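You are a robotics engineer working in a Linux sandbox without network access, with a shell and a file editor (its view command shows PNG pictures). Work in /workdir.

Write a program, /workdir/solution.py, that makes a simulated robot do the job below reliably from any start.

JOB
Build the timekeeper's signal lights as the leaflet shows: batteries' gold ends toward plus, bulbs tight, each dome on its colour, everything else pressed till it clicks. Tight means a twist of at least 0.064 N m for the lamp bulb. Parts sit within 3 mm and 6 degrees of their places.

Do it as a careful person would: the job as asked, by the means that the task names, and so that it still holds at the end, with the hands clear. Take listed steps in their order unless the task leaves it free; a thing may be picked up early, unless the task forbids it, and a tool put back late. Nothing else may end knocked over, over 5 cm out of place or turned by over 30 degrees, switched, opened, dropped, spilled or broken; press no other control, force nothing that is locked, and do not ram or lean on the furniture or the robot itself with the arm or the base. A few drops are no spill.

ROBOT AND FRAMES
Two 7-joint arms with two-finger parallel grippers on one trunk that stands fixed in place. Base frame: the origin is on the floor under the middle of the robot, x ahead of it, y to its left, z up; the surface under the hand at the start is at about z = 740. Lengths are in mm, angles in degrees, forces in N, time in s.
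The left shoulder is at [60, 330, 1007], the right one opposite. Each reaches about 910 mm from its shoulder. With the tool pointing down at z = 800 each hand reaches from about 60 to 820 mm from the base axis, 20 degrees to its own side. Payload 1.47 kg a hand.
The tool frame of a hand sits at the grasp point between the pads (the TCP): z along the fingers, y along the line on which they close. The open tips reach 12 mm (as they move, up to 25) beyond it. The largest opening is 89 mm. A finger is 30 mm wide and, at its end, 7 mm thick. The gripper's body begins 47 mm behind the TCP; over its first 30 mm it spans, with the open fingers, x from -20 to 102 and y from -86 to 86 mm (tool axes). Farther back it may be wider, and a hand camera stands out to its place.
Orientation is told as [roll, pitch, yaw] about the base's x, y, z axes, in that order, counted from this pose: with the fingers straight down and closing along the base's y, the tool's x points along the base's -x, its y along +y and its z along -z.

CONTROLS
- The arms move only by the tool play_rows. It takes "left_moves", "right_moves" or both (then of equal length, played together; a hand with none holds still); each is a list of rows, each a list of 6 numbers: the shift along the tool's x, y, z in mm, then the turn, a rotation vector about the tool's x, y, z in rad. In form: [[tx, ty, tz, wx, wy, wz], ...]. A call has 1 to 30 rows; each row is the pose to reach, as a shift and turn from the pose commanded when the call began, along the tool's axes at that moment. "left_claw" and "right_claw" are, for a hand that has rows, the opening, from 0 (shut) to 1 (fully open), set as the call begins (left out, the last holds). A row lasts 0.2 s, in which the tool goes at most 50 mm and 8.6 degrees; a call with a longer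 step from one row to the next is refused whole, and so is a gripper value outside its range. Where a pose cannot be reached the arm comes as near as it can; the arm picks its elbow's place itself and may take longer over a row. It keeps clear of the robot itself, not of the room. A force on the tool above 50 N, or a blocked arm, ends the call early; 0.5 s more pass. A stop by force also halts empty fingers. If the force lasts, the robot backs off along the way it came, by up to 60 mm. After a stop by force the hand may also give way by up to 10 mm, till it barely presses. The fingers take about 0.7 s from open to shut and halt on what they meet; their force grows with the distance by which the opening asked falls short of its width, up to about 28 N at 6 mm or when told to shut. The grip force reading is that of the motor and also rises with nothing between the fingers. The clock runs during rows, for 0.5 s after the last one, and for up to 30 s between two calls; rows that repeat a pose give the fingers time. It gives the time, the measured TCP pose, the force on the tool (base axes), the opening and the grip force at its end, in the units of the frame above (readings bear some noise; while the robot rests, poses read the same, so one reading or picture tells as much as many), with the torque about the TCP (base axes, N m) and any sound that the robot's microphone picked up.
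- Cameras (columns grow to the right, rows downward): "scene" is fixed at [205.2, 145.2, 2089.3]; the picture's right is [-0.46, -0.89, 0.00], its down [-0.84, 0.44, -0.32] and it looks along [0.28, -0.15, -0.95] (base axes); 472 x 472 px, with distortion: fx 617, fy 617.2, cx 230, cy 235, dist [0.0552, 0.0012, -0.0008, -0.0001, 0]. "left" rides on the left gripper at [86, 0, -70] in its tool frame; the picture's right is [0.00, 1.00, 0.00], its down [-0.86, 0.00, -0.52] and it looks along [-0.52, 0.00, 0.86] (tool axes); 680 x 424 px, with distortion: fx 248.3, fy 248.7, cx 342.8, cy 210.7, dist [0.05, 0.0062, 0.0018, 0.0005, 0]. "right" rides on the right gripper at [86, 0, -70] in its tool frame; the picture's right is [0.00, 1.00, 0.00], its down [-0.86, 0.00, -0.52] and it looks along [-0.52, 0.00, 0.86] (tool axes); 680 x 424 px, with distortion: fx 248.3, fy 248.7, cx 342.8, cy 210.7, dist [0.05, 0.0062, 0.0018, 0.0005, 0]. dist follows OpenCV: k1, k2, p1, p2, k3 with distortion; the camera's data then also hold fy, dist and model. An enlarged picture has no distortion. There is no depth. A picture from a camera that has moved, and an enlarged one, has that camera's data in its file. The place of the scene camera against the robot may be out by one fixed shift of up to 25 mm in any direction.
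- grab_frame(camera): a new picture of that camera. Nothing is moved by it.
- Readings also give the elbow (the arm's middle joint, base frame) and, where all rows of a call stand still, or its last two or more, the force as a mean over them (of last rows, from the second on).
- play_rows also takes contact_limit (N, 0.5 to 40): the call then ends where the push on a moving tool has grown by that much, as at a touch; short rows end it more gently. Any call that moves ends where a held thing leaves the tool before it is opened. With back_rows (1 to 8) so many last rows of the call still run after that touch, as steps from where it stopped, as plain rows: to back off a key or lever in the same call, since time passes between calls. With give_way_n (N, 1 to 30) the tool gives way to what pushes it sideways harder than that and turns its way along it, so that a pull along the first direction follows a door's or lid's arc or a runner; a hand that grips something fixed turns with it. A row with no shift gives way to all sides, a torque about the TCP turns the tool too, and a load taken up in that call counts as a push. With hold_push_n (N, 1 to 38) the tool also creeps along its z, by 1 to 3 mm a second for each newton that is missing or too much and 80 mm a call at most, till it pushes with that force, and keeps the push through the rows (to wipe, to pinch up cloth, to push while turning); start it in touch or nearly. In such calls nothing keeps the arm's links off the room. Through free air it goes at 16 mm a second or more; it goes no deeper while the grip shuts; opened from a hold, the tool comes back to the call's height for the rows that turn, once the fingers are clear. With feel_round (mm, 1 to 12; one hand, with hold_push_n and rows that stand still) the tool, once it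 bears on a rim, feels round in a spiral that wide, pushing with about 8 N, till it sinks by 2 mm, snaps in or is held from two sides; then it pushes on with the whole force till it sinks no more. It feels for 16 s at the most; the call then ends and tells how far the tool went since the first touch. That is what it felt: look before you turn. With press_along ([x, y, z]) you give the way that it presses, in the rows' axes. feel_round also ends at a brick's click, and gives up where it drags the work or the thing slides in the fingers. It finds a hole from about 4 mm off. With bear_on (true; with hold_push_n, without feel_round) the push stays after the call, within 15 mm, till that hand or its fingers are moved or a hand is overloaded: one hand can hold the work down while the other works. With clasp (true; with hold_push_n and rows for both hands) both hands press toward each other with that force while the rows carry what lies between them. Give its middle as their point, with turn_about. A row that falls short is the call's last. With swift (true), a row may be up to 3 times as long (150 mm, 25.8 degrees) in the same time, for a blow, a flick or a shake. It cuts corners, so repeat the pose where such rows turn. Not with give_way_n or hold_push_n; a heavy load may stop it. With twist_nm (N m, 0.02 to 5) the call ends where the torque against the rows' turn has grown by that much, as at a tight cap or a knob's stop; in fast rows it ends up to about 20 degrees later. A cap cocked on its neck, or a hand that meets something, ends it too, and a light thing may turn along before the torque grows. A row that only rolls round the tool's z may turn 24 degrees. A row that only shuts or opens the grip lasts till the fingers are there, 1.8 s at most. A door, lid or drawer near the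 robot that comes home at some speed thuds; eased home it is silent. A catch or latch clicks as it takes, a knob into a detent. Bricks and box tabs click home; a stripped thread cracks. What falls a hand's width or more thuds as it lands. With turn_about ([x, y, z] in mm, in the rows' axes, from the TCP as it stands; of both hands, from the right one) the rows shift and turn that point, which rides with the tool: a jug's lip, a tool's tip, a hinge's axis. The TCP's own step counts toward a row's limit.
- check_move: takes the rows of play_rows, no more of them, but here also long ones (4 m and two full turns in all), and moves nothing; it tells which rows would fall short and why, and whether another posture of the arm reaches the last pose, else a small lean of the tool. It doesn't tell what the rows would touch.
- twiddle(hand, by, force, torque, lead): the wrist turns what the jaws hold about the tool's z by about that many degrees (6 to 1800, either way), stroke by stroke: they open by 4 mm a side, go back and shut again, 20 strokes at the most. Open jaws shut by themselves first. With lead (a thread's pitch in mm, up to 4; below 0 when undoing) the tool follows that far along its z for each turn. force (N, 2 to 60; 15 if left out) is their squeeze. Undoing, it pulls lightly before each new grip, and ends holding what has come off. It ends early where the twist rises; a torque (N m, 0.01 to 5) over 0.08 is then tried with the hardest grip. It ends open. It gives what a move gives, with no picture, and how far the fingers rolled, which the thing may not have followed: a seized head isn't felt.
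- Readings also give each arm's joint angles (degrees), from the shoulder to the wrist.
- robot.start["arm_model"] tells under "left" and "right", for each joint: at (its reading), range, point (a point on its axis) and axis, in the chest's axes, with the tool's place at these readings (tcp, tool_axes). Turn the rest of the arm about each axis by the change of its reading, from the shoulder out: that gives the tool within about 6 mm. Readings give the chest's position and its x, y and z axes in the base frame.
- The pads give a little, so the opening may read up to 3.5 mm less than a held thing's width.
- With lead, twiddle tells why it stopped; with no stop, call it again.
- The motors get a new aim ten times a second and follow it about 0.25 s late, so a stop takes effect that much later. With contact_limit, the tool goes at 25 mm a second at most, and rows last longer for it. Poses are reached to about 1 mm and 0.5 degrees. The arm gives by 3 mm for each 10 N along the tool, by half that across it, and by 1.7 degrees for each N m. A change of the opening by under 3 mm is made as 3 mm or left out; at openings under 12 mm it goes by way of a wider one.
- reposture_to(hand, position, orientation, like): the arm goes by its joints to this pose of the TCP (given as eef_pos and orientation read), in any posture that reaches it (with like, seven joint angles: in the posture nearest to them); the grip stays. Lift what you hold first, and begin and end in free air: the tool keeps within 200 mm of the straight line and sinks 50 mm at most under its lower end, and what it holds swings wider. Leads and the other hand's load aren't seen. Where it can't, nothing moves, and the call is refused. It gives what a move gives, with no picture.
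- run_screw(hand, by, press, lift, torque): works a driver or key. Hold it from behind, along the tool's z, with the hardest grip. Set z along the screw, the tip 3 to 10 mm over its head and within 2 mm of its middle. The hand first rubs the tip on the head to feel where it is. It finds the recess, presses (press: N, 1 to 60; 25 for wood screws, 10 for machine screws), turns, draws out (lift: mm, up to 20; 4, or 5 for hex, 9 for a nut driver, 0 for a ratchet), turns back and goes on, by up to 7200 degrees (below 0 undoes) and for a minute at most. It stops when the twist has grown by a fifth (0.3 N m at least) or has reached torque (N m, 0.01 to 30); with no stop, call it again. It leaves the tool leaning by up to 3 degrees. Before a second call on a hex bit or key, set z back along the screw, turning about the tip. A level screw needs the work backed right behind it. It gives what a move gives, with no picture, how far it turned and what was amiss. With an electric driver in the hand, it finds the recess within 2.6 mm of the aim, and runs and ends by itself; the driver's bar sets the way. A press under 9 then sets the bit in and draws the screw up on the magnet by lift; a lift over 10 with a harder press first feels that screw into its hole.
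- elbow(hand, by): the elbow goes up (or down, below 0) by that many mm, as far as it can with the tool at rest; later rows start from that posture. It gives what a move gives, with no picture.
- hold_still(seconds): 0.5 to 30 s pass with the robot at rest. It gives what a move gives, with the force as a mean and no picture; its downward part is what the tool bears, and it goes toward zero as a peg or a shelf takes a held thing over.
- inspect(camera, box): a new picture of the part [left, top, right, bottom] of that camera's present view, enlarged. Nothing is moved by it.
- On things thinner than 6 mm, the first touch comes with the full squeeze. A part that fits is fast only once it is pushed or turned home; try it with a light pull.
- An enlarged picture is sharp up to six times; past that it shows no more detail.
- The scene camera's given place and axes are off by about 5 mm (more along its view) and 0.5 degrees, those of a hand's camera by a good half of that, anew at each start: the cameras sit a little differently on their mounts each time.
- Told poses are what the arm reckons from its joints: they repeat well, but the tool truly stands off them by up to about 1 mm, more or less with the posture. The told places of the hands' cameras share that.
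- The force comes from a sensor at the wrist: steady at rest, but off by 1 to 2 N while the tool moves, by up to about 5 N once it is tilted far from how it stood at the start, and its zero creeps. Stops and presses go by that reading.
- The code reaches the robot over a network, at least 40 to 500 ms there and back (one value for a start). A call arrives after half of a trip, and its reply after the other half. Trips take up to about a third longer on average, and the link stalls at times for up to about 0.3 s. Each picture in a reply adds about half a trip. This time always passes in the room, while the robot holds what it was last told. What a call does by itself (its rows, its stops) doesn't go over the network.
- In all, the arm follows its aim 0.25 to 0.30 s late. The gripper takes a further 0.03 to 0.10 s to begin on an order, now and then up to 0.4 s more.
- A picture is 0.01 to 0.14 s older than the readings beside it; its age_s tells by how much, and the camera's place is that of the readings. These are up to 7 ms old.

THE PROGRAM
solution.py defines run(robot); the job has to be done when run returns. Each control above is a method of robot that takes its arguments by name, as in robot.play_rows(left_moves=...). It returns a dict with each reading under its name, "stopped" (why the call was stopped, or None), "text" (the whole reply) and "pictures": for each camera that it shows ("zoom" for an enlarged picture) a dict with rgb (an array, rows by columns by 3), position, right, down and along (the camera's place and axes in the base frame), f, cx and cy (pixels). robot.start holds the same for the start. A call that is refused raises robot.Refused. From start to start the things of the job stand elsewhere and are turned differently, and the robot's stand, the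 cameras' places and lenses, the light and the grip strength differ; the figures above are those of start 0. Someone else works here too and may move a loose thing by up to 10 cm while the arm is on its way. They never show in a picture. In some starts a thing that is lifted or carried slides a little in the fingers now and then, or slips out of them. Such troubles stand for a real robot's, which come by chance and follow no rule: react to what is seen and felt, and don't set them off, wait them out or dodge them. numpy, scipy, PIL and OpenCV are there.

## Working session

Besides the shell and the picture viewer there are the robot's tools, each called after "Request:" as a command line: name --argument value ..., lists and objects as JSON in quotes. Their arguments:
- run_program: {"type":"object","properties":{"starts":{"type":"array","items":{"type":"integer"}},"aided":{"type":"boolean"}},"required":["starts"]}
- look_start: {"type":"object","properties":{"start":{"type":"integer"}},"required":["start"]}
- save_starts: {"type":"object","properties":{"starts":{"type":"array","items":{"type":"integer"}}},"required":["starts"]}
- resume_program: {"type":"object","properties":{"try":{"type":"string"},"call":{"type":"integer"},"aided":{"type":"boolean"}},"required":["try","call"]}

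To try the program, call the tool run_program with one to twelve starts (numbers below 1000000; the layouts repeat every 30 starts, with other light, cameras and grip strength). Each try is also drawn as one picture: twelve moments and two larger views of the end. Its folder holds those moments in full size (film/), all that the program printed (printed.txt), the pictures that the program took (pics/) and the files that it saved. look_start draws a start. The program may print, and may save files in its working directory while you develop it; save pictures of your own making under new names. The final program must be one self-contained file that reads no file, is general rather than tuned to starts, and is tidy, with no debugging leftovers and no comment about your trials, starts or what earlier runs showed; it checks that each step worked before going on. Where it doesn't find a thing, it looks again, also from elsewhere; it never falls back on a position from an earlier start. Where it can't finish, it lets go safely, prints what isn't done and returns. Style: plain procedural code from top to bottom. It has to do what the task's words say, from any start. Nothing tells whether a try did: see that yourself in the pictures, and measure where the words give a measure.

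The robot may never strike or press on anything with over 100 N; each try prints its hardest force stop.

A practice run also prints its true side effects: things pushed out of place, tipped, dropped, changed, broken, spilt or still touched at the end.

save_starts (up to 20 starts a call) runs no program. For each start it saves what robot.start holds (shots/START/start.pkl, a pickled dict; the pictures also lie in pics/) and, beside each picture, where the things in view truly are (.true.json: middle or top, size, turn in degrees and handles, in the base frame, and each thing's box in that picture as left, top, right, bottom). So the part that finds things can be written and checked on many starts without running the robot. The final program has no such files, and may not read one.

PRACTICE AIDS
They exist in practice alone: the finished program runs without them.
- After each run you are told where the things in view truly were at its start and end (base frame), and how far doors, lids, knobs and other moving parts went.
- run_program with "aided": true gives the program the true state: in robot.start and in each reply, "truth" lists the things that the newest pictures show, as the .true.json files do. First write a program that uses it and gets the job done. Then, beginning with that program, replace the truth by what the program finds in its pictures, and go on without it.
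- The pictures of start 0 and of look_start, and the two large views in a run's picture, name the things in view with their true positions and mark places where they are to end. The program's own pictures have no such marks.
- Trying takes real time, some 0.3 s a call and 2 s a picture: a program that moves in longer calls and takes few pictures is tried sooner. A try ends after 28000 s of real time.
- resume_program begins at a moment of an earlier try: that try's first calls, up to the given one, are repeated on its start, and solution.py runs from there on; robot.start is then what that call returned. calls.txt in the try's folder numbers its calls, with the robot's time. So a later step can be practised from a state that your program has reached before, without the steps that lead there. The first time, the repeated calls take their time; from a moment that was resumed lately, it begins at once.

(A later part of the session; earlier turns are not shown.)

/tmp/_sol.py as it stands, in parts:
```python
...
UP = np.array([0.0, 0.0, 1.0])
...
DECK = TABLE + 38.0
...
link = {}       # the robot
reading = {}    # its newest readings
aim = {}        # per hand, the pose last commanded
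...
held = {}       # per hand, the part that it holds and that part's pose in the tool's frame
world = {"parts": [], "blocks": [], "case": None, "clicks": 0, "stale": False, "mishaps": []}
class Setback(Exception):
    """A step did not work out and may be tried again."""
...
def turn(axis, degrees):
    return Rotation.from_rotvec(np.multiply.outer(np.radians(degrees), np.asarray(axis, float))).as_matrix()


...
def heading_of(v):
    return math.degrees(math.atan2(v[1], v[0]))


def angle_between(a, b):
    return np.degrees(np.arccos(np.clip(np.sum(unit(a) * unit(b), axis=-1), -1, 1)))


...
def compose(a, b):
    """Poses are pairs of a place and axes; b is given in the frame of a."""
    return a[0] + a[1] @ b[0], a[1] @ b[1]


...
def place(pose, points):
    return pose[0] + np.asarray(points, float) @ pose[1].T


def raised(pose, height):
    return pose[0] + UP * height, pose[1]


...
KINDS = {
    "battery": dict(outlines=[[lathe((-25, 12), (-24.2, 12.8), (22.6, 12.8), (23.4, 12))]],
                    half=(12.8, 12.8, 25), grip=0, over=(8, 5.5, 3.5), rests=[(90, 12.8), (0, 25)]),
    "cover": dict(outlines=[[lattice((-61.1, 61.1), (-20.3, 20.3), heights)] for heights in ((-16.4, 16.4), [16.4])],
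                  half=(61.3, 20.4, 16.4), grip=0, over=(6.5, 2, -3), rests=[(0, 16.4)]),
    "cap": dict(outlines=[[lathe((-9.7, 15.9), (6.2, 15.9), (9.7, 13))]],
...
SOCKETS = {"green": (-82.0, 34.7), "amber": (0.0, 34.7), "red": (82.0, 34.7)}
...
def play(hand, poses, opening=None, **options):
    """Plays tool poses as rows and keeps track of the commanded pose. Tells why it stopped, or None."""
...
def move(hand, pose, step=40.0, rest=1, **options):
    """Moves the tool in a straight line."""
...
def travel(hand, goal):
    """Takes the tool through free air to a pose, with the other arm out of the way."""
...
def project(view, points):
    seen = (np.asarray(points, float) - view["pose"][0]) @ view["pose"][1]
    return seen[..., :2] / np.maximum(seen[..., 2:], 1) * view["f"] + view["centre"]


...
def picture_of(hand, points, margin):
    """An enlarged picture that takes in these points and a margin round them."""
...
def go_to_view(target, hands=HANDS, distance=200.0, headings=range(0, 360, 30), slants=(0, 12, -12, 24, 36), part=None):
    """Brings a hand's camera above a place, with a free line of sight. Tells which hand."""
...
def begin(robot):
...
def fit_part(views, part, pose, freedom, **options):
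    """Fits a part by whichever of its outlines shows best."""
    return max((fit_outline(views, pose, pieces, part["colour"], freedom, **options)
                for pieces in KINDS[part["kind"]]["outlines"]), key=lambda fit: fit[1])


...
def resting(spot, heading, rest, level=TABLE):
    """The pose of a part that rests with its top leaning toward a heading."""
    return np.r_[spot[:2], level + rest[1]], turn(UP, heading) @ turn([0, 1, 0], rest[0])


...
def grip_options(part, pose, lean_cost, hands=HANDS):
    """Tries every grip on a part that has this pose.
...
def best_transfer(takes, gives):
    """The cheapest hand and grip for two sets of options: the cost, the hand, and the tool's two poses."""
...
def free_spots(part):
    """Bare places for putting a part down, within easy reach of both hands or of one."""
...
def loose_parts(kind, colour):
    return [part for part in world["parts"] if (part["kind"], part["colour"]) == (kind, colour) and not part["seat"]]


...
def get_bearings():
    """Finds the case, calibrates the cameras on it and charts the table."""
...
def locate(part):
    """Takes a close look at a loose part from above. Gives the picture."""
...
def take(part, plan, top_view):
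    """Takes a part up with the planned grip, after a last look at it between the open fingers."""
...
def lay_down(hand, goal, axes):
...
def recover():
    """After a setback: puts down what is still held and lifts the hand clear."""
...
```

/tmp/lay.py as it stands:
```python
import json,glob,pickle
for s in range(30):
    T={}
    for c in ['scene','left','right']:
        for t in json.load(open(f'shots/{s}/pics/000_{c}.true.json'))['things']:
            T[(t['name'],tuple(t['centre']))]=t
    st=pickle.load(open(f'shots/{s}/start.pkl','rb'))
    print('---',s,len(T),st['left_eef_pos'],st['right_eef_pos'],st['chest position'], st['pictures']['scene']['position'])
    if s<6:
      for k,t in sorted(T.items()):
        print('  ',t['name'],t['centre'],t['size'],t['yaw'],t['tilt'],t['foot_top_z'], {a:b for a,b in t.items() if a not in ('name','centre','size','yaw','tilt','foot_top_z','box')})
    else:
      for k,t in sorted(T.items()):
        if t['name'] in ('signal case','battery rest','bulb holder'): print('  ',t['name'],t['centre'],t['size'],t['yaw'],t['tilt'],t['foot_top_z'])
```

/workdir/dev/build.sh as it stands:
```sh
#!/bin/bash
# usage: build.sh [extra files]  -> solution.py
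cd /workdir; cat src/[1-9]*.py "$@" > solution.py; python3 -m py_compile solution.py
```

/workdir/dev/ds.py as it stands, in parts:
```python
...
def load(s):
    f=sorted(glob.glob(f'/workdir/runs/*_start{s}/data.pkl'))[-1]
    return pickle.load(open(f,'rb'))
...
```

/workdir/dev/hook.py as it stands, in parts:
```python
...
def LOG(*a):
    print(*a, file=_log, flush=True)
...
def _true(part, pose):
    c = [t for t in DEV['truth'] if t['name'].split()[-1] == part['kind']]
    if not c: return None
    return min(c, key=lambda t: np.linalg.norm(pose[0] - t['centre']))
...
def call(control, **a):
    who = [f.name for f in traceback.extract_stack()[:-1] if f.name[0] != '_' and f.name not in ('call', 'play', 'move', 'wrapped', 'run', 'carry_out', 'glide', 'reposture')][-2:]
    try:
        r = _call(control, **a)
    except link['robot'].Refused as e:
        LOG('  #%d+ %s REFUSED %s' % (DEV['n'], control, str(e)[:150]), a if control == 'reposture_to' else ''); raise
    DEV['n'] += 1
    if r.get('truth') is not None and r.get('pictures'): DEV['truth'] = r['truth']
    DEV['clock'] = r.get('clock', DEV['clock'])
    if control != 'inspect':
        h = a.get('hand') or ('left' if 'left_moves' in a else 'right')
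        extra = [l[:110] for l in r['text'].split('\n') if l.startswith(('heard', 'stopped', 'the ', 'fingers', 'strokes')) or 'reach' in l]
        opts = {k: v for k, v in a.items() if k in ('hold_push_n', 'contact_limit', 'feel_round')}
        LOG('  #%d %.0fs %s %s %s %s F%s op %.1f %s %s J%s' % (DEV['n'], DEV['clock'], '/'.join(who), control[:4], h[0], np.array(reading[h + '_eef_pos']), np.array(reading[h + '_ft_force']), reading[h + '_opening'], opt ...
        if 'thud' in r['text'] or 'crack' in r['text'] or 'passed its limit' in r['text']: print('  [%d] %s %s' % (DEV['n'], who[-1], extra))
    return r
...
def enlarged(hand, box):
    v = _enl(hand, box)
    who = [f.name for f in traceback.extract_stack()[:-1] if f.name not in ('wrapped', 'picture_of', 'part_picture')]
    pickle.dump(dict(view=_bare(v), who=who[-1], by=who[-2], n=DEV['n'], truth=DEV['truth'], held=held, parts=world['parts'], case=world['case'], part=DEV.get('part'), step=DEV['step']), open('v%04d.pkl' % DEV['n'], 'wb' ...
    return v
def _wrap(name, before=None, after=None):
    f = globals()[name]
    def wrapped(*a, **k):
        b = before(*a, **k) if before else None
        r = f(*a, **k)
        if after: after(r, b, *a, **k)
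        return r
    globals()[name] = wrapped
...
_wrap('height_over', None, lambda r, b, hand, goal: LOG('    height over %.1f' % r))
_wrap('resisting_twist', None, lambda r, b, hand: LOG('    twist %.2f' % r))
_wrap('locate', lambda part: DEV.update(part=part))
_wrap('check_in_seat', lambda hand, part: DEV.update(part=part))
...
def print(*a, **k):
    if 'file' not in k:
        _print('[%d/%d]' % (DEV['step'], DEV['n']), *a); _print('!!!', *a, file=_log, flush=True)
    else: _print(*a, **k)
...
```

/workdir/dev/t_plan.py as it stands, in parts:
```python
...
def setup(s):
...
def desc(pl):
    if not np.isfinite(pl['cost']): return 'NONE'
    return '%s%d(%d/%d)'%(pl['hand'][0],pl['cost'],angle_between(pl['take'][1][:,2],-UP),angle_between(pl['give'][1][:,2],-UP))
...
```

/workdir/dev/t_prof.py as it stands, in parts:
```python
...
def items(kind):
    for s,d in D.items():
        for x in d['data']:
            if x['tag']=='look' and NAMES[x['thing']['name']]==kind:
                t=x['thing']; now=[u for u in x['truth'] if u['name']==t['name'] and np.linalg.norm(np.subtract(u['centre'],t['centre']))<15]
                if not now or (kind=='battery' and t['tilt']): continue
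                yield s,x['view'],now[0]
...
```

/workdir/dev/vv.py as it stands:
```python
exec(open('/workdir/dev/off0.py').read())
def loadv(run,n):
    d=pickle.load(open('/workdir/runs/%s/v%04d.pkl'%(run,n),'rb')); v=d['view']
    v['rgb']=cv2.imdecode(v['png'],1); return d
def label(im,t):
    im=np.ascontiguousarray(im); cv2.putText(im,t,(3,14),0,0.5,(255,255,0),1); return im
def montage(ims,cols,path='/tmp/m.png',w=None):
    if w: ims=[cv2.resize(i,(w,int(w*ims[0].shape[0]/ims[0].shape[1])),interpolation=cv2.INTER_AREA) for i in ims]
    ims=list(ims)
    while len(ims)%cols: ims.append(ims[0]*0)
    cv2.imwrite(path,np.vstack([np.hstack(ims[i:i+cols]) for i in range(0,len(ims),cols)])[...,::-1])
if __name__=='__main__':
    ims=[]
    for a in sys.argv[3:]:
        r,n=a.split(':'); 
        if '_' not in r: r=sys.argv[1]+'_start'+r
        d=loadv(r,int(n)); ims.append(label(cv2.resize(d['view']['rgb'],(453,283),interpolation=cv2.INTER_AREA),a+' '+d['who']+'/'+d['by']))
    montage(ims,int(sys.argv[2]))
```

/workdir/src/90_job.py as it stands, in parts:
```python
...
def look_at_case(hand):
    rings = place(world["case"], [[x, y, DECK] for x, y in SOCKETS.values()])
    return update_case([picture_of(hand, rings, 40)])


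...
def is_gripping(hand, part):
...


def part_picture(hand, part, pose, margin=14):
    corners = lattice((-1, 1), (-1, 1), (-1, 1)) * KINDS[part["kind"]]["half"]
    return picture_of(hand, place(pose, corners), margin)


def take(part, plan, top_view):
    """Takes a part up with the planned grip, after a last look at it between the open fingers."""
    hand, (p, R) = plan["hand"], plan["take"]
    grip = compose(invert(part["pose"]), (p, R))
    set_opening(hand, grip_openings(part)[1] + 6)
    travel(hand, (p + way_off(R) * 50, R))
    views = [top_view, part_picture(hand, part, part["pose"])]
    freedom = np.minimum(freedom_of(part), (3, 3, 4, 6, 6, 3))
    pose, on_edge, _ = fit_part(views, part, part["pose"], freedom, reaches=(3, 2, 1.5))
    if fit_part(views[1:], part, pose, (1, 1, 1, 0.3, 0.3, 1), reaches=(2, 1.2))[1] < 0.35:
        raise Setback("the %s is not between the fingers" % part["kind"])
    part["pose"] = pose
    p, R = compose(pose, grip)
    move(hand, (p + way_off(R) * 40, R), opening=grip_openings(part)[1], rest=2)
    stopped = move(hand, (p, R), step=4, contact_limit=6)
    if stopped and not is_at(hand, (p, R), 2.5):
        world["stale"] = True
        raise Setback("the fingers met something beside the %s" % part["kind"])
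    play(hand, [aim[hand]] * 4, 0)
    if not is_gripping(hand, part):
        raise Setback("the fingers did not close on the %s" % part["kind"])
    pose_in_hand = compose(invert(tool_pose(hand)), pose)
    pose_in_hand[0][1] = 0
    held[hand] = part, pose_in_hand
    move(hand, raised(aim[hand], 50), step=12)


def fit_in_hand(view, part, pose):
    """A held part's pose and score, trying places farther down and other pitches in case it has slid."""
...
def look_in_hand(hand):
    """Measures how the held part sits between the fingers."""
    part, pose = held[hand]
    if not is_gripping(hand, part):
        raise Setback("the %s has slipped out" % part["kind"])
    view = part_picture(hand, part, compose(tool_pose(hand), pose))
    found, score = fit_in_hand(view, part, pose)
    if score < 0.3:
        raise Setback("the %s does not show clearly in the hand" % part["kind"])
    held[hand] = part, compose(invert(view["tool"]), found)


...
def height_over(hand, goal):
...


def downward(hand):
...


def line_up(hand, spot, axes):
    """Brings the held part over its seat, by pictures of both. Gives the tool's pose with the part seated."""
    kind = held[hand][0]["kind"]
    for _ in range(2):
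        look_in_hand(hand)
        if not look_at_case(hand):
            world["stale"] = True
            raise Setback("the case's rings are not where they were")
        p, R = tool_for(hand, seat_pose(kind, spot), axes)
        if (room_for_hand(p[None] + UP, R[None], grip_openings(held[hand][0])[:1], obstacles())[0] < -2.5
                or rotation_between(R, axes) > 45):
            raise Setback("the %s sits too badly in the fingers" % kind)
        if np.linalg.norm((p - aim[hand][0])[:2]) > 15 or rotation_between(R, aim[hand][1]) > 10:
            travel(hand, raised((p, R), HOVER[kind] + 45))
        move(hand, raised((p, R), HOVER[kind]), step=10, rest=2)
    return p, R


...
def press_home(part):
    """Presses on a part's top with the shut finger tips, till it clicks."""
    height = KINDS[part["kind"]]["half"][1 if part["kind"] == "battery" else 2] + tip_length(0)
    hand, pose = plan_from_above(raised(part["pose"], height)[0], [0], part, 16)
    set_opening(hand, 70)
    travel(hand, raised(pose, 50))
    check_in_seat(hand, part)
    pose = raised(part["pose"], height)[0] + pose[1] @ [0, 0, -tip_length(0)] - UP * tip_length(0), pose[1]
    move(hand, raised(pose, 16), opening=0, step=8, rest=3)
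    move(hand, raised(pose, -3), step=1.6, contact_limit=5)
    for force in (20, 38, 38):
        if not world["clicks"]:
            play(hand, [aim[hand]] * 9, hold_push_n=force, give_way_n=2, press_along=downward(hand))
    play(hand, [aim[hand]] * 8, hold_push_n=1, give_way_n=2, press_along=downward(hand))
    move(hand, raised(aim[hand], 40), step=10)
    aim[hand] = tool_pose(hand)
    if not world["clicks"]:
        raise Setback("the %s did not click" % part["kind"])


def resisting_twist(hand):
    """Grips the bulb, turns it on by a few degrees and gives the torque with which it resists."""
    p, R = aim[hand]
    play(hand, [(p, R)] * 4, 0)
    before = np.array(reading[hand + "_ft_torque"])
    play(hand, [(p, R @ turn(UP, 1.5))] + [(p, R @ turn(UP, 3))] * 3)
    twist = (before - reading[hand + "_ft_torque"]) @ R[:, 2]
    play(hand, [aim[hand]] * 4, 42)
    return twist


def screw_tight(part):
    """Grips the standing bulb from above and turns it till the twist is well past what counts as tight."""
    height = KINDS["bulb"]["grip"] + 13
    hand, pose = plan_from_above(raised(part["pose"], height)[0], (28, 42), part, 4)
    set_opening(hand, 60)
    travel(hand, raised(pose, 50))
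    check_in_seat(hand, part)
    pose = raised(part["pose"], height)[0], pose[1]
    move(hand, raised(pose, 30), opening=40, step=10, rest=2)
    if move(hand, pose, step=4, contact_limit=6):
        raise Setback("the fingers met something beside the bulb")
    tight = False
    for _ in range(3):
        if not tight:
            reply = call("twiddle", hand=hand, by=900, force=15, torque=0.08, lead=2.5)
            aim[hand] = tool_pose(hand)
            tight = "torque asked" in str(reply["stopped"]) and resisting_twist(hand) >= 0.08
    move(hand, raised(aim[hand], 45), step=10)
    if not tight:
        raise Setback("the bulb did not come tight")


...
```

```bash
cd /workdir; python3 - <<'E'
s=open('src/90_job.py').read()
def rep(a,b):
    global s
    assert s.count(a)==1,(s.count(a),a)
    s=s.replace(a,b)
rep('''    pose, on_edge, _ = fit_part(views, part, part["pose"], freedom, reaches=(3, 2, 1.5))
    if fit_part(views[1:], part, pose, (1, 1, 1, 0.3, 0.3, 1), reaches=(2, 1.2))[1] < 0.35:
''','''    pose, _, _ = fit_part(views, part, part["pose"], freedom, reaches=(6, 4, 2.5))
    pose, on_edge, _ = fit_part(views[1:], part, pose, (2, 2, 0.3, 0.3, 0.3, 2), reaches=(4, 2.5, 1.5, 1.2))
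    if on_edge < 0.4:
''')
rep('''    move(hand, raised(aim[hand], 50), step=12)

''','''    move(hand, raised(aim[hand], 50), step=12)
    check_grip(hand)

''')
rep('''def part_picture(''','''def check_grip(hand):
    if not is_gripping(hand, held[hand][0]):
        raise Setback("the %s has slipped out" % held[hand][0]["kind"])


def part_picture(''')
rep('''    part, pose = held[hand]
    if not is_gripping(hand, part):
        raise Setback("the %s has slipped out" % part["kind"])
    view =''','''    check_grip(hand)
    part, pose = held[hand]
    view =''')
rep('''        if not is_gripping(hand, part):
            raise Setback("the %s has slipped out" % kind)
        if height_over(hand, goal) > rests_at:
            play(hand, [aim[hand]] * 5, hold_push_n=12, feel_round=4, press_along=downward(hand))
''','''        check_grip(hand)
        if height_over(hand, goal) > rests_at:
            play(hand, [aim[hand]] * 5, hold_push_n=12, feel_round=4, press_along=downward(hand))
        if np.linalg.norm(reading[hand + "_ft_force"]) > 4.5:
            ease_off(hand)
        check_grip(hand)
''')
rep('''def line_up(hand, spot, axes):''','''def ease_off(hand):
    """Lets the tool give way till it hardly presses."""
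    play(hand, [aim[hand]] * 8, hold_push_n=1.5, give_way_n=2, press_along=downward(hand))


def make_sure_of_case(hand):
    """Finds the case from where the hand is or, if its rings are hidden there, from a better place."""
    if look_at_case(hand):
        return
    back = aim[hand]
    if not look_at_case(go_to_view(place(world["case"], [*SOCKETS["amber"], DECK]), [hand], 240)):
        world["stale"] = True
        raise Setback("the case's rings are not where they were")
    travel(hand, back)


def line_up(hand, spot, axes):''')
rep('''    for _ in range(2):
        look_in_hand(hand)
        if not look_at_case(hand):
            world["stale"] = True
            raise Setback("the case's rings are not where they were")
''','''    for find_case_with in (make_sure_of_case, look_at_case):
        find_case_with(hand)
        look_in_hand(hand)
''')
rep('''    play(hand, [aim[hand]] * 8, hold_push_n=1, give_way_n=2, press_along=downward(hand))
    move(hand, raised(aim[hand], 40)''','''    ease_off(hand)
    move(hand, raised(aim[hand], 40)''')
a=s.index('def resisting_twist'); b=s.index('def screw_tight')
s=s[:a]+'''def holds_twist(hand):
    """Grips the bulb and turns it on slowly. Tells whether the twist rose well past what counts as tight."""
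    p, R = aim[hand]
    play(hand, [(p, R)] * 4, 0)
    stopped = play(hand, [(p, R @ turn(UP, angle)) for angle in np.arange(0.5, 12.1, 0.5)], twist_nm=0.09)
    gripped = 24 < reading[hand + "_opening"] < 31
    play(hand, [aim[hand]] * 4, 42)
    return bool(stopped) and gripped


'''+s[b:]
rep('''and resisting_twist(hand) >= 0.08''','''and holds_twist(hand)''')
open('src/90_job.py','w').write(s)
h=open('dev/hook.py').read()
h=h.replace("_wrap('resisting_twist', None, lambda r, b, hand: LOG('    twist %.2f' % r))\n","")
h=h.replace("opts = {k: v for k, v in a.items() if k in ('hold_push_n', 'contact_limit', 'feel_round')}","opts = {k: v for k, v in a.items() if k in ('hold_push_n', 'contact_limit', 'feel_round')}\n        if 'twist_nm' in a or 'holds_twist' in who: opts['T'] = reading[h + '_ft_torque']")
open('dev/hook.py','w').write(h)
E
grep -n "STEP 9" -A40 runs/018_start4/log.txt | cut -c1-200 | grep -E "PLAN|!!!|STEP|CHART"; cat dev/t_plan.py
```

```text
440:STEP 9 bulb grey call 354 real 935
446-  PLAN bulb [457.  -96.  751.6] cost inf left to_seat True lean 119/165 [603.  -63.4 809. ]
447-!!! Setback: no grip takes the bulb to its seat
451-  PLAN bulb [456.8 -96.5 751.6] cost inf left to_seat True lean 119/165 [603.  -63.4 809. ]
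452-!!! Setback: no grip takes the bulb to its seat
456-  PLAN bulb [457.1 -96.2 751.6] cost inf left to_seat True lean 119/165 [603.  -63.4 809. ]
457-!!! Setback: no grip takes the bulb to its seat
461-  PLAN bulb [457.3 -96.3 751.6] cost inf left to_seat True lean 119/165 [603.  -63.4 809. ]
462-!!! Setback: no grip takes the bulb to its seat
466-  PLAN bulb [457.3 -96.3 751.6] cost inf left to_seat True lean 119/165 [603.  -63.4 809. ]
467-!!! Setback: no grip takes the bulb to its seat
471-  PLAN bulb [457.6 -96.5 751.6] cost inf left to_seat True lean 119/165 [603.  -63.4 809. ]
472-!!! Setback: no grip takes the bulb to its seat
476-  PLAN bulb [458.2 -96.  751.6] cost inf left to_seat True lean 119/165 [603.  -63.4 809. ]
477-!!! Setback: no grip takes the bulb to its seat
exec(open('/workdir/dev/off0.py').read())
from lay import layout
COLK={'thick battery':'red and gold','battery cover':'white','button cap':'white','lamp reflector':'metal','lamp bulb':'grey','green dome':'green','amber dome':'amber','red dome':'red'}
def setup(s):
    st=pickle.load(open(f'/workdir/shots/{s}/start.pkl','rb')); reading.update(st); link['working']=None
    for h in HANDS: read_arm(h,st); aim[h]=tool_pose(h)
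    T=layout(s); world['case']=true_case(T); world['parts']=[]; world['blocks']=[]
    for t in T:
        if t['name'] in NAMES:
            k=NAMES[t['name']]; p=true_pose(t)
            if k!='battery' or t['tilt']==0:
                rest=[r for r in KINDS[k]['rests'] if (r[0]>0)==(t['tilt']>0 or k=='battery')][0]; p[0][2]=TABLE+rest[1]
            world['parts'].append(dict(kind=k,colour=COLK[t['name']],pose=p,seat=None))
        if t['name']=='leaflet':
            ax=turn(UP,t['yaw']+90)@turn([0,1,0],35); foot=np.r_[t['centre'][:2],TABLE]-turn(UP,t['yaw']+90)[:,0]*96
            world['blocks'].append(block((foot+ax@[90,0,162],ax),(94,222,166)))
        if t['name'] in('bulb holder','battery rest'): world['blocks'].append(block((np.array(t['centre'],float),turn(UP,t['yaw'])),np.array(t['size'])/2+[2,2,0]))
    world['bare']=(CHART[...,0]>250)&(CHART[...,0]<950)&(np.abs(CHART[...,1])<520)
    return T
def desc(pl):
    if not np.isfinite(pl['cost']): return 'NONE'
    return '%s%d(%d/%d)'%(pl['hand'][0],pl['cost'],angle_between(pl['take'][1][:,2],-UP),angle_between(pl['give'][1][:,2],-UP))
if __name__=='__main__':
  for s in [int(a) for a in sys.argv[1:]]:
    setup(s); t0=time.time(); o=[]
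    for kind,colour,spot in STEPS:
        seat=seat_pose(kind,spot); C=[p for p in world['parts'] if (p['kind'],p['colour'])==(kind,colour) and not p['seat']]
        if not C: o.append('?'); continue
        part=min(C,key=lambda p:plan_transfer(p,seat)['cost']) if len(C)>1 else C[0]
        txt=kind[:3]+':'
        for k in range(3):
            pl=plan_transfer(part,seat,k); txt+=desc(pl)
            if not np.isfinite(pl['cost']): txt+=str(part['pose'][0][:2].round())+'ax%d'%heading_of(part['pose'][1][:,2 if kind!='cover' else 0]); break
            if pl['to_seat']: break
            part['pose']=pl['goal']; txt+='>'
        part['pose']=seat; part['seat']=spot
        if kind=='bulb':
            try: h,p=plan_from_above(seat[0]+[0,0,26],(28,42),part,4); l=angle_between(p[1][:,2],-UP); txt+='T%d'%l if l>.1 else ''
            except Setback: txt+='NOTWIST'
        o.append(txt)
    print(s,'t%d'%(time.time()-t0),' '.join(o),flush=True)
```

```bash
cd /workdir; grep -n "STEP 9" -A8 runs/018_start4/log.txt | cut -c1-150; ls runs/018_start4/v03[5-6]*; python3 dev/vv.py 018 3 4:358 4:361 6:159 6:197 6:236 6:273 2>&1 | tail -1; ls runs/018_start6/v0{15,19,23,27}*
```

```text
440:STEP 9 bulb grey call 354 real 935
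441-  #355 682s go_to_view/travel repo l [605.9  17.6 899.9] F[ 0.  -0.4 -0.2] op 42.3   J19,35,14,79,-8,66,-10
442-  #356 685s go_to_view/travel repo l [504.9 -67.1 899.5] F[-0.1 -0.1 -0.1] op 42.3   J31,34,4,80,15,73,-119
443-  #357 686s go_to_view/travel repo l [504.9 -67.5 858.2] F[-0.3  0.6  0.2] op 42.3   J31,36,5,83,15,68,-120
444-  #358 687s go_to_view/travel play l [504.7 -67.1 857.8] F[-0.1  0.2 -0.2] op 42.3   J31,36,5,83,15,68,-120
445-    fit locate bulb d[0. 0. 0.] rot 0.1 edge 0.95 seen 1.00 est-true [-0.   1.  -0.4] tilt 76
446-  PLAN bulb [457.  -96.  751.6] cost inf left to_seat True lean 119/165 [603.  -63.4 809. ]
447-!!! Setback: no grip takes the bulb to its seat
448-  #360 693s <module>/recover play l [504.5 -67.2 899.3] F[-0.4  0.3  0.1] op 42.3   J31,34,5,81,15,73,-119
runs/018_start4/v0359.pkl
runs/018_start4/v0362.pkl
runs/018_start4/v0365.pkl
runs/018_start4/v0368.pkl
FileNotFoundError: [Errno 2] No such file or directory: '/workdir/runs/018_start4/v0358.pkl'
runs/018_start6/v0150.pkl
runs/018_start6/v0152.pkl
runs/018_start6/v0154.pkl
runs/018_start6/v0156.pkl
runs/018_start6/v0194.pkl
runs/018_start6/v0198.pkl
runs/018_start6/v0232.pkl
runs/018_start6/v0236.pkl
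runs/018_start6/v0270.pkl
runs/018_start6/v0274.pkl
```

```bash
cd /workdir; python3 dev/vv.py 018 3 4:359 6:194 6:198 6:232 6:236 6:274 2>&1 | tail -1
```

```text
(no output)
```

View /tmp/m.png

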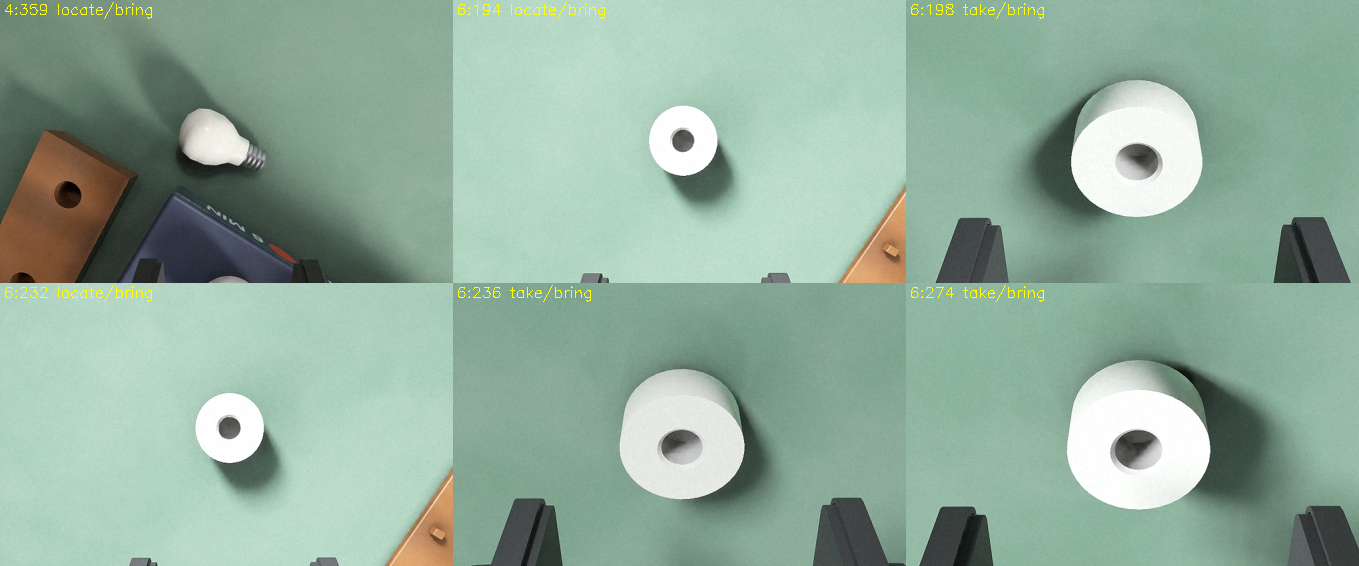

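```bash
cd /workdir; cat > /tmp/a.py <<'E'
__name__='x'
exec(open('/workdir/dev/vv.py').read())
ims=[]
for r in ('018_start0','018_start2','018_start7'):
  got=set()
  for f in sorted(glob.glob('/workdir/runs/%s/v*.pkl'%r)):
    d=pickle.load(open(f,'rb'))
    if d['part'] and d['part']['kind']=='reflector' and d['who'] in('take','locate','look_in_hand','shows_in_seat') and d['who'] not in got:
        got.add(d['who']); v=loadv(r,d['n'])['view']
        p=compose(v['tool'],d['held'][v['hand']][1]) if d['held'] else d['part']['pose']
        c=project(v,p[0]).astype(int); h=int(32*v['f']/np.linalg.norm(p[0]-v['pose'][0]))
        im=np.pad(v['rgb'],((h,h),(h,h),(0,0)))[c[1]:c[1]+2*h,c[0]:c[0]+2*h]
        ims.append(label(cv2.resize(im,(300,300),interpolation=cv2.INTER_CUBIC),'%s %d %s'%(r[-1],d['n'],d['who'])))
montage(ims,4)
print([t for t in d['truth']][:30])
E
python3 /tmp/a.py | cut -c1-1500
```

```text
[{'name': 'signal case', 'centre': [598.0, 1.0, 769.0], 'size': [260.0, 156.0, 58.0], 'yaw': -90.0, 'tilt': 0, 'foot_top_z': [740.0, 798.0]}, {'name': 'lamp reflector', 'centre': [632.0, 1.0, 786.0], 'size': [41.0, 41.0, 16.0], 'yaw': -134.0, 'tilt': 0, 'foot_top_z': [778.0, 794.0]}, {'name': 'lamp reflector', 'centre': [633.0, 83.0, 786.0], 'size': [41.0, 41.0, 16.0], 'yaw': 133.0, 'tilt': 0, 'foot_top_z': [778.0, 794.0]}, {'name': 'lamp reflector', 'centre': [632.0, -80.0, 786.0], 'size': [41.0, 41.0, 16.0], 'yaw': -64.0, 'tilt': 0, 'foot_top_z': [778.0, 794.0]}, {'name': 'thick battery', 'centre': [554.0, 79.0, 793.0], 'size': [50.0, 26.0, 26.0], 'yaw': -91.0, 'tilt': 0, 'foot_top_z': [780.0, 806.0]}, {'name': 'thick battery', 'centre': [554.0, 24.0, 793.0], 'size': [50.0, 26.0, 26.0], 'yaw': -90.0, 'tilt': 15, 'foot_top_z': [777.0, 809.0]}, {'name': 'battery cover',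 'centre': [554.0, 52.0, 795.0], 'size': [123.0, 41.0, 33.0], 'yaw': -90.0, 'tilt': 0, 'foot_top_z': [778.0, 811.0]}, {'name': 'lamp bulb', 'centre': [632.0, -81.0, 809.0], 'size': [28.0, 28.0, 52.0], 'yaw': -135.0, 'tilt': 0, 'foot_top_z': [783.0, 835.0]}, {'name': 'lamp bulb', 'centre': [632.0, 83.0, 809.0], 'size': [28.0, 28.0, 52.0], 'yaw': 167.0, 'tilt': 0, 'foot_top_z': [783.0, 835.0]}, {'name': 'lamp bulb', 'centre': [632.0, 1.0, 809.0], 'size': [28.0, 28.0, 52.0], 'yaw': 114.0, 'tilt': 0, 'foot_top_z': [783.0, 835.0]}, {'name': 'green dome', 'centre': [632.0, 83.0, 812.0], 'size': [54.0, 54.0, 67.0], 'y
```

View /tmp/m.png

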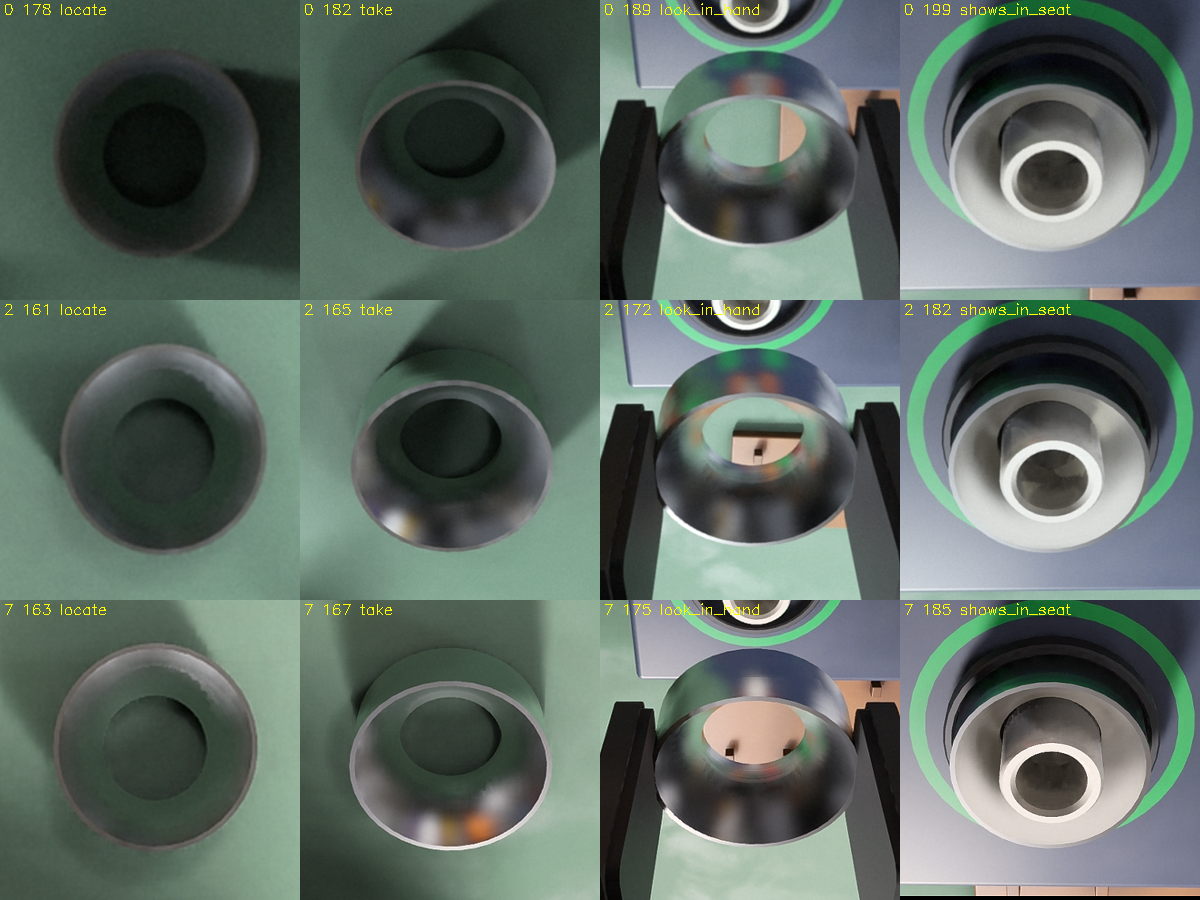

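```bash
cd /workdir; cat > dev/x_rests.py <<'E'

RESTS = {'reflector': [(90, 20.5), (180, 8), (90, 20.5), (0, 8)], 'cap': [(90, 15.9), (180, 9.7), (90, 15.9), (0, 9.7)], 'cover': [(90, 61.3), (180, 16.4), (90, 61.3), (0, 16.4)]}
def shoot(part):
    views = []
    h = heading_of(part['pose'][1][:, 2]) if abs(part['pose'][1][2, 2]) < 0.9 else 0
    for dist, headings, slants in ((380, range(0, 360, 30), (0, 12)), (200, (h - 20, h, h + 20), (24, 36)), (200, (h + 160, h + 180, h + 200), (24, 36)), (200, range(0, 360, 30), (0,))):
        try: hand = go_to_view(part['pose'][0], [link['working']], dist, headings, slants, part)
        except Setback as e: print(e); continue
        views.append(picture_of(hand, part['pose'][0], 55 + max(KINDS[part['kind']]['half'])) if dist < 300 else enlarged(hand, [124, 0, 560, 272]))
    t = _true(part, part['pose'])
    print(part['kind'], 'believed', part['pose'][0], 'tilt %.0f' % angle_between(part['pose'][1][:, 2], UP), 'true', t['centre'], t['tilt'], t['yaw'], 'h %.0f' % h)
    part['pose'] = np.r_[t['centre'][:2], part['pose'][0][2]], part['pose'][1]
    return views[-1]
def run(robot):
    global fit_part
    begin(robot)
    get_bearings()
    real_fit = fit_part
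    for kind, colour in (('reflector', 'metal'), ('cap', 'white'), ('cover', 'white')):
        try:
            fit_part = real_fit
            part = min(loose_parts(kind, colour), key=lambda p: np.linalg.norm(p['pose'][0] - [520, 0, 0]))
            top = locate(part)
            fit_part = lambda views, part, pose, freedom, **k: (pose, 1, 1)
            for rest in RESTS[kind]:
                takes, best = grip_options(part, part['pose'], 0.3), dict(cost=np.inf)
                for spot in free_spots(part):
                    for heading in range(0, 360, 45):
                        goal = resting(spot, heading, rest)
                        plan = best_transfer(takes, grip_options(part, goal, 0.3))
                        if plan['cost'] < best['cost']: best = dict(plan, goal=goal)
                print(kind, rest, 'cost', best['cost'], *([] if 'goal' not in best else [angle_between(best[k][1][:, 2], -UP) for k in ('take', 'give')]))
                if 'goal' not in best: break
                take(part, best, top)
                lay_down(best['hand'], best['goal'], best['give'][1])
                top = shoot(part)
        except Setback as e:
            print('SETBACK', e); recover()
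E
dev/build.sh dev/hook.py dev/x_rests.py; python3 - <<'E'
exec(open('/workdir/dev/t_plan.py').read().split("if __name__")[0])
setup(0)
for kind,rests in {'reflector': [(90, 20.5), (180, 8), (90, 20.5), (0, 8)], 'cap': [(90, 15.9), (180, 9.7), (90, 15.9), (0, 9.7)], 'cover': [(90, 61.3), (180, 16.4), (90, 61.3), (0, 16.4)]}.items():
    part=[p for p in world['parts'] if p['kind']==kind][0]
    for rest in rests:
        takes, best = grip_options(part, part['pose'], 0.3), dict(cost=np.inf)
        for spot in free_spots(part):
            for heading in range(0, 360, 45):
                goal = resting(spot, heading, rest)
                plan = best_transfer(takes, grip_options(part, goal, 0.3))
                if plan['cost'] < best['cost']: best = dict(plan, goal=goal)
        print(kind,rest,desc(best))
        if 'goal' in best: part['pose']=best['goal']
E
```

```text
reflector (90, 20.5) r47(29/59)
reflector (180, 8) r46(60/29)
reflector (90, 20.5) r46(29/60)
reflector (0, 8) r46(59/29)
cap (90, 15.9) r66(29/59)
cap (180, 9.7) r61(60/29)
cap (90, 15.9) r60(29/60)
cap (0, 9.7) r61(59/29)
cover (90, 61.3) l38(29/59)
cover (180, 16.4) r53(60/29)
cover (90, 61.3) r36(29/60)
cover (0, 16.4) NONE
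```

Request:
run_program --starts '[0,7,13]' --aided true

```text
start 0: the program crashed; ended at 156 s after 85 calls; force stops 0; side effects: sl mirror1 is still touched; picture: runs/019_start0/film.png
truly, at the start (base frame, mm): signal case middle [583.0, -53.0, 769.0], turned -91.0 degrees; lamp reflector middle [682.0, -356.0, 748.0], turned 145.0 degrees; lamp reflector middle [415.0, -102.0, 748.0], turned 172.0 degrees; lamp reflector middle [744.0, -224.0, 748.0], turned 76.0 degrees; thick battery middle [440.0, -11.0, 753.0], turned 57.0 degrees; thick battery middle [358.0, 111.0, 753.0], turned -111.0 degrees; battery cover middle [731.0, 246.0, 756.0], turned -51.0 degrees; lamp bulb middle [418.0, -362.0, 752.0], turned -90.0 degrees; lamp bulb middle [539.0, -407.0, 752.0], turned 72.0 degrees; lamp bulb middle [590.0, -332.0, 752.0], turned -179.0 degrees; green dome middle [730.0, -93.0, 767.0], turned -145.0 degrees; amber dome middle [327.0, -171.0, 767.0], turned -44.0 degrees; red dome middle [585.0, 344.0, 767.0], turned 18.0 degrees; button cap middle [461.0, 251.0, 750.0], turned 151.0 degrees; battery rest middle [548.0, 128.0, 745.0], turned -90.0 degrees; bulb holder middle [583.0, -257.0, 750.0], turned -90.0 degrees
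truly, at the end (base frame, mm): signal case middle [583.0, -53.0, 769.0], turned -91.0 degrees; lamp reflector middle [682.0, -356.0, 748.0], turned 145.0 degrees; lamp reflector middle [306.0, -17.0, 870.0], turned 150.0 degrees; lamp reflector middle [744.0, -224.0, 748.0], turned 76.0 degrees; thick battery middle [440.0, -11.0, 753.0], turned 57.0 degrees; thick battery middle [358.0, 111.0, 753.0], turned -111.0 degrees; battery cover middle [731.0, 246.0, 756.0], turned -51.0 degrees; lamp bulb middle [418.0, -362.0, 752.0], turned -90.0 degrees; lamp bulb middle [539.0, -407.0, 752.0], turned 72.0 degrees; lamp bulb middle [590.0, -332.0, 752.0], turned -179.0 degrees; green dome middle [730.0, -93.0, 767.0], turned -145.0 degrees; amber dome middle [327.0, -171.0, 767.0], turned -44.0 degrees; red dome middle [585.0, 344.0, 767.0], turned 18.0 degrees; button cap middle [461.0, 251.0, 750.0], turned 151.0 degrees; battery rest middle [548.0, 128.0, 745.0], turned -90.0 degrees; bulb holder middle [583.0, -257.0, 750.0], turned -90.0 degrees
[0/34] reflector (90, 20.5) cost 54.65866085578695 30.00057146653099 59.99999999999999
[0/63] reflector believed [310.  -30.  760.5] tilt 90 true [303.0, -37.0, 761.0] 90 44.0 h 135
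[0/63] reflector (180, 8) cost 62.90408472945556 29.999999999999993 60.00000000000001
[0/79] SETBACK the arm fell short on its way
Traceback (most recent call last):
  File "solution.py", line 1633, in run
    lay_down(best['hand'], best['goal'], best['give'][1])
    ~~~~~~~~^^^^^^^^^^^^^^^^^^^^^^^^^^^^^^^^^^^^^^^^^^^^^
  File "solution.py", line 1265, in lay_down
    travel(hand, raised(tool_for(hand, goal, axes), 40))
    ~~~~~~^^^^^^^^^^^^^^^^^^^^^^^^^^^^^^^^^^^^^^^^^^^^^^
  File "solution.py", line 420, in travel
    glide(hand, leg, goal if leg is legs[-1] else None)
    ~~~~~^^^^^^^^^^^^^^^^^^^^^^^^^^^^^^^^^^^^^^^^^^^^^^
  File "solution.py", line 405, in glide
    glide(hand, leg[len(leg) // 2:], end)
    ~~~~~^^^^^^^^^^^^^^^^^^^^^^^^^^^^^^^^
  File "solution.py", line 405, in glide
    glide(hand, leg[len(leg) // 2:], end)
    ~~~~~^^^^^^^^^^^^^^^^^^^^^^^^^^^^^^^^
  File "solution.py", line 405, in glide
    glide(hand, leg[len(leg) // 2:], end)
    ~~~~~^^^^^^^^^^^^^^^^^^^^^^^^^^^^^^^^
  File "solution.py", line 402, in glide
    follow(hand, poses)
    ~~~~~~^^^^^^^^^^^^^
  File "solution.py", line 391, in follow
    raise Setback("the arm fell short on its way")
<run_path>.Setback: the arm fell short on its way

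During handling of the above exception, another exception occurred:

Traceback (most recent call last):
  File "solution.py", line 1636, in run
    print('SETBACK', e); recover()
                         ~~~~~~~^^
  File "solution.py", line 1448, in recover
    put_aside(hand)
    ~~~~~~~~~^^^^^^
  File "solution.py", line 1465, in put_aside
    raise Setback("there is no place to lay the %s down" % part["kind"])
<run_path>.Setback: there is no place to lay the reflector down

start 7: the program crashed; ended at 175 s after 90 calls; force stops 0; side effects: none; picture: runs/019_start7/film.png
truly, at the start (base frame, mm): signal case middle [598.0, 1.0, 769.0], turned -90.0 degrees; lamp reflector middle [393.0, -304.0, 748.0], turned 87.0 degrees; lamp reflector middle [457.0, -46.0, 748.0], turned 101.0 degrees; lamp reflector middle [780.0, -356.0, 748.0], turned -96.0 degrees; thick battery middle [700.0, 228.0, 753.0], turned 175.0 degrees; thick battery middle [422.0, 155.0, 753.0], turned -126.0 degrees; battery cover middle [719.0, 337.0, 756.0], turned 68.0 degrees; lamp bulb middle [767.0, -182.0, 752.0], turned -128.0 degrees; lamp bulb middle [440.0, 76.0, 752.0], turned 48.0 degrees; lamp bulb middle [693.0, -312.0, 752.0], turned -4.0 degrees; green dome middle [754.0, 151.0, 767.0], turned -29.0 degrees; amber dome middle [464.0, -188.0, 767.0], turned -60.0 degrees; red dome middle [738.0, -86.0, 767.0], turned -167.0 degrees; button cap middle [427.0, 296.0, 750.0], turned -100.0 degrees; bulb holder middle [633.0, -207.0, 750.0], turned -90.0 degrees; battery rest middle [598.0, 178.0, 745.0], turned -90.0 degrees
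truly, at the end (base frame, mm): 
[0/32] reflector (90, 20.5) cost 50.069554549420396 29.999545726746057 59.99999999999999
[0/55] no place to look from
[0/59] reflector believed [420.  -50.  760.5] tilt 90 true [412.0, -57.0, 761.0] 90 -136.0 h 135
[0/59] reflector (180, 8) cost 54.78549820053993 29.999999999999993 60.00000000000001
Traceback (most recent call last):
  File "solution.py", line 1634, in run
    top = shoot(part)
  File "solution.py", line 1609, in shoot
    print(part['kind'], 'believed', part['pose'][0], 'tilt %.0f' % angle_between(part['pose'][1][:, 2], UP), 'true', t['centre'], t['tilt'], t['yaw'], 'h %.0f' % h)
                                                                                                                     ~^^^^^^^^^^
TypeError: 'NoneType' object is not subscriptable

start 13: the program crashed; ended at 415 s after 214 calls; force stops 0; side effects: none; picture: runs/019_start13/film.png
truly, at the start (base frame, mm): signal case middle [623.0, -67.0, 769.0], turned -90.0 degrees; lamp reflector middle [478.0, -277.0, 748.0], turned 162.0 degrees; lamp reflector middle [393.0, -321.0, 748.0], turned -139.0 degrees; lamp reflector middle [763.0, -39.0, 748.0], turned -166.0 degrees; thick battery middle [431.0, 130.0, 753.0], turned -57.0 degrees; thick battery middle [740.0, 233.0, 753.0], turned -141.0 degrees; battery cover middle [463.0, 218.0, 756.0], turned 13.0 degrees; lamp bulb middle [764.0, -220.0, 752.0], turned -129.0 degrees; lamp bulb middle [444.0, -90.0, 752.0], turned 171.0 degrees; lamp bulb middle [666.0, -472.0, 752.0], turned 117.0 degrees; green dome middle [620.0, -353.0, 767.0], turned -26.0 degrees; amber dome middle [801.0, -371.0, 767.0], turned 25.0 degrees; red dome middle [721.0, 155.0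, 767.0], turned -89.0 degrees; button cap middle [491.0, 48.0, 750.0], turned 179.0 degrees; bulb holder middle [633.0, -257.0, 750.0], turned -90.0 degrees; battery rest middle [598.0, 128.0, 745.0], turned -90.0 degrees
truly, at the end (base frame, mm): 
[0/33] reflector (90, 20.5) cost 51.05300667863544 30.00032838682196 59.999999999999986
[0/53] no place to look from
[0/58] reflector believed [620.  260.  760.5] tilt 90 true [620.0, 261.0, 760.0] 90 -44.0 h -135
[0/58] reflector (180, 8) cost 55.57740528596143 29.999999999999993 60.00000000000001
[0/83] no place to look from
[0/86] reflector believed [620. 260. 748.] tilt 180 true [621.0, 261.0, 748.0] 180 -120.0 h 0
[0/86] reflector (90, 20.5) cost 48.64323961560889 29.999999999999993 60.00000000000001
[0/111] no place to look from
[0/113] reflector believed [620.  260.  760.5] tilt 90 true [620.0, 260.0, 760.0] 90 -45.0 h 45
[0/113] reflector (0, 8) cost 55.57868865144091 29.999999999999993 59.999999999999986
[0/140] no place to look from
[0/143] reflector believed [620. 260. 748.] tilt 0 true [621.0, 260.0, 748.0] 0 180.0 h 0
[0/146] cap (90, 15.9) cost 62.810266222135795 60.00015902411171 29.999999999999993
[0/172] no place to look from
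[0/174] cap believed [390.   20.  755.9] tilt 90 true [390.0, 20.0, 756.0] 90 135.0 h 45
[0/174] cap (180, 9.7) cost 63.689402222251445 29.999999999999993 60.00000000000001
Traceback (most recent call last):
  File "solution.py", line 1634, in run
    top = shoot(part)
  File "solution.py", line 1609, in shoot
    print(part['kind'], 'believed', part['pose'][0], 'tilt %.0f' % angle_between(part['pose'][1][:, 2], UP), 'true', t['centre'], t['tilt'], t['yaw'], 'h %.0f' % h)
                                                                                                                     ~^^^^^^^^^^
TypeError: 'NoneType' object is not subscriptable
```

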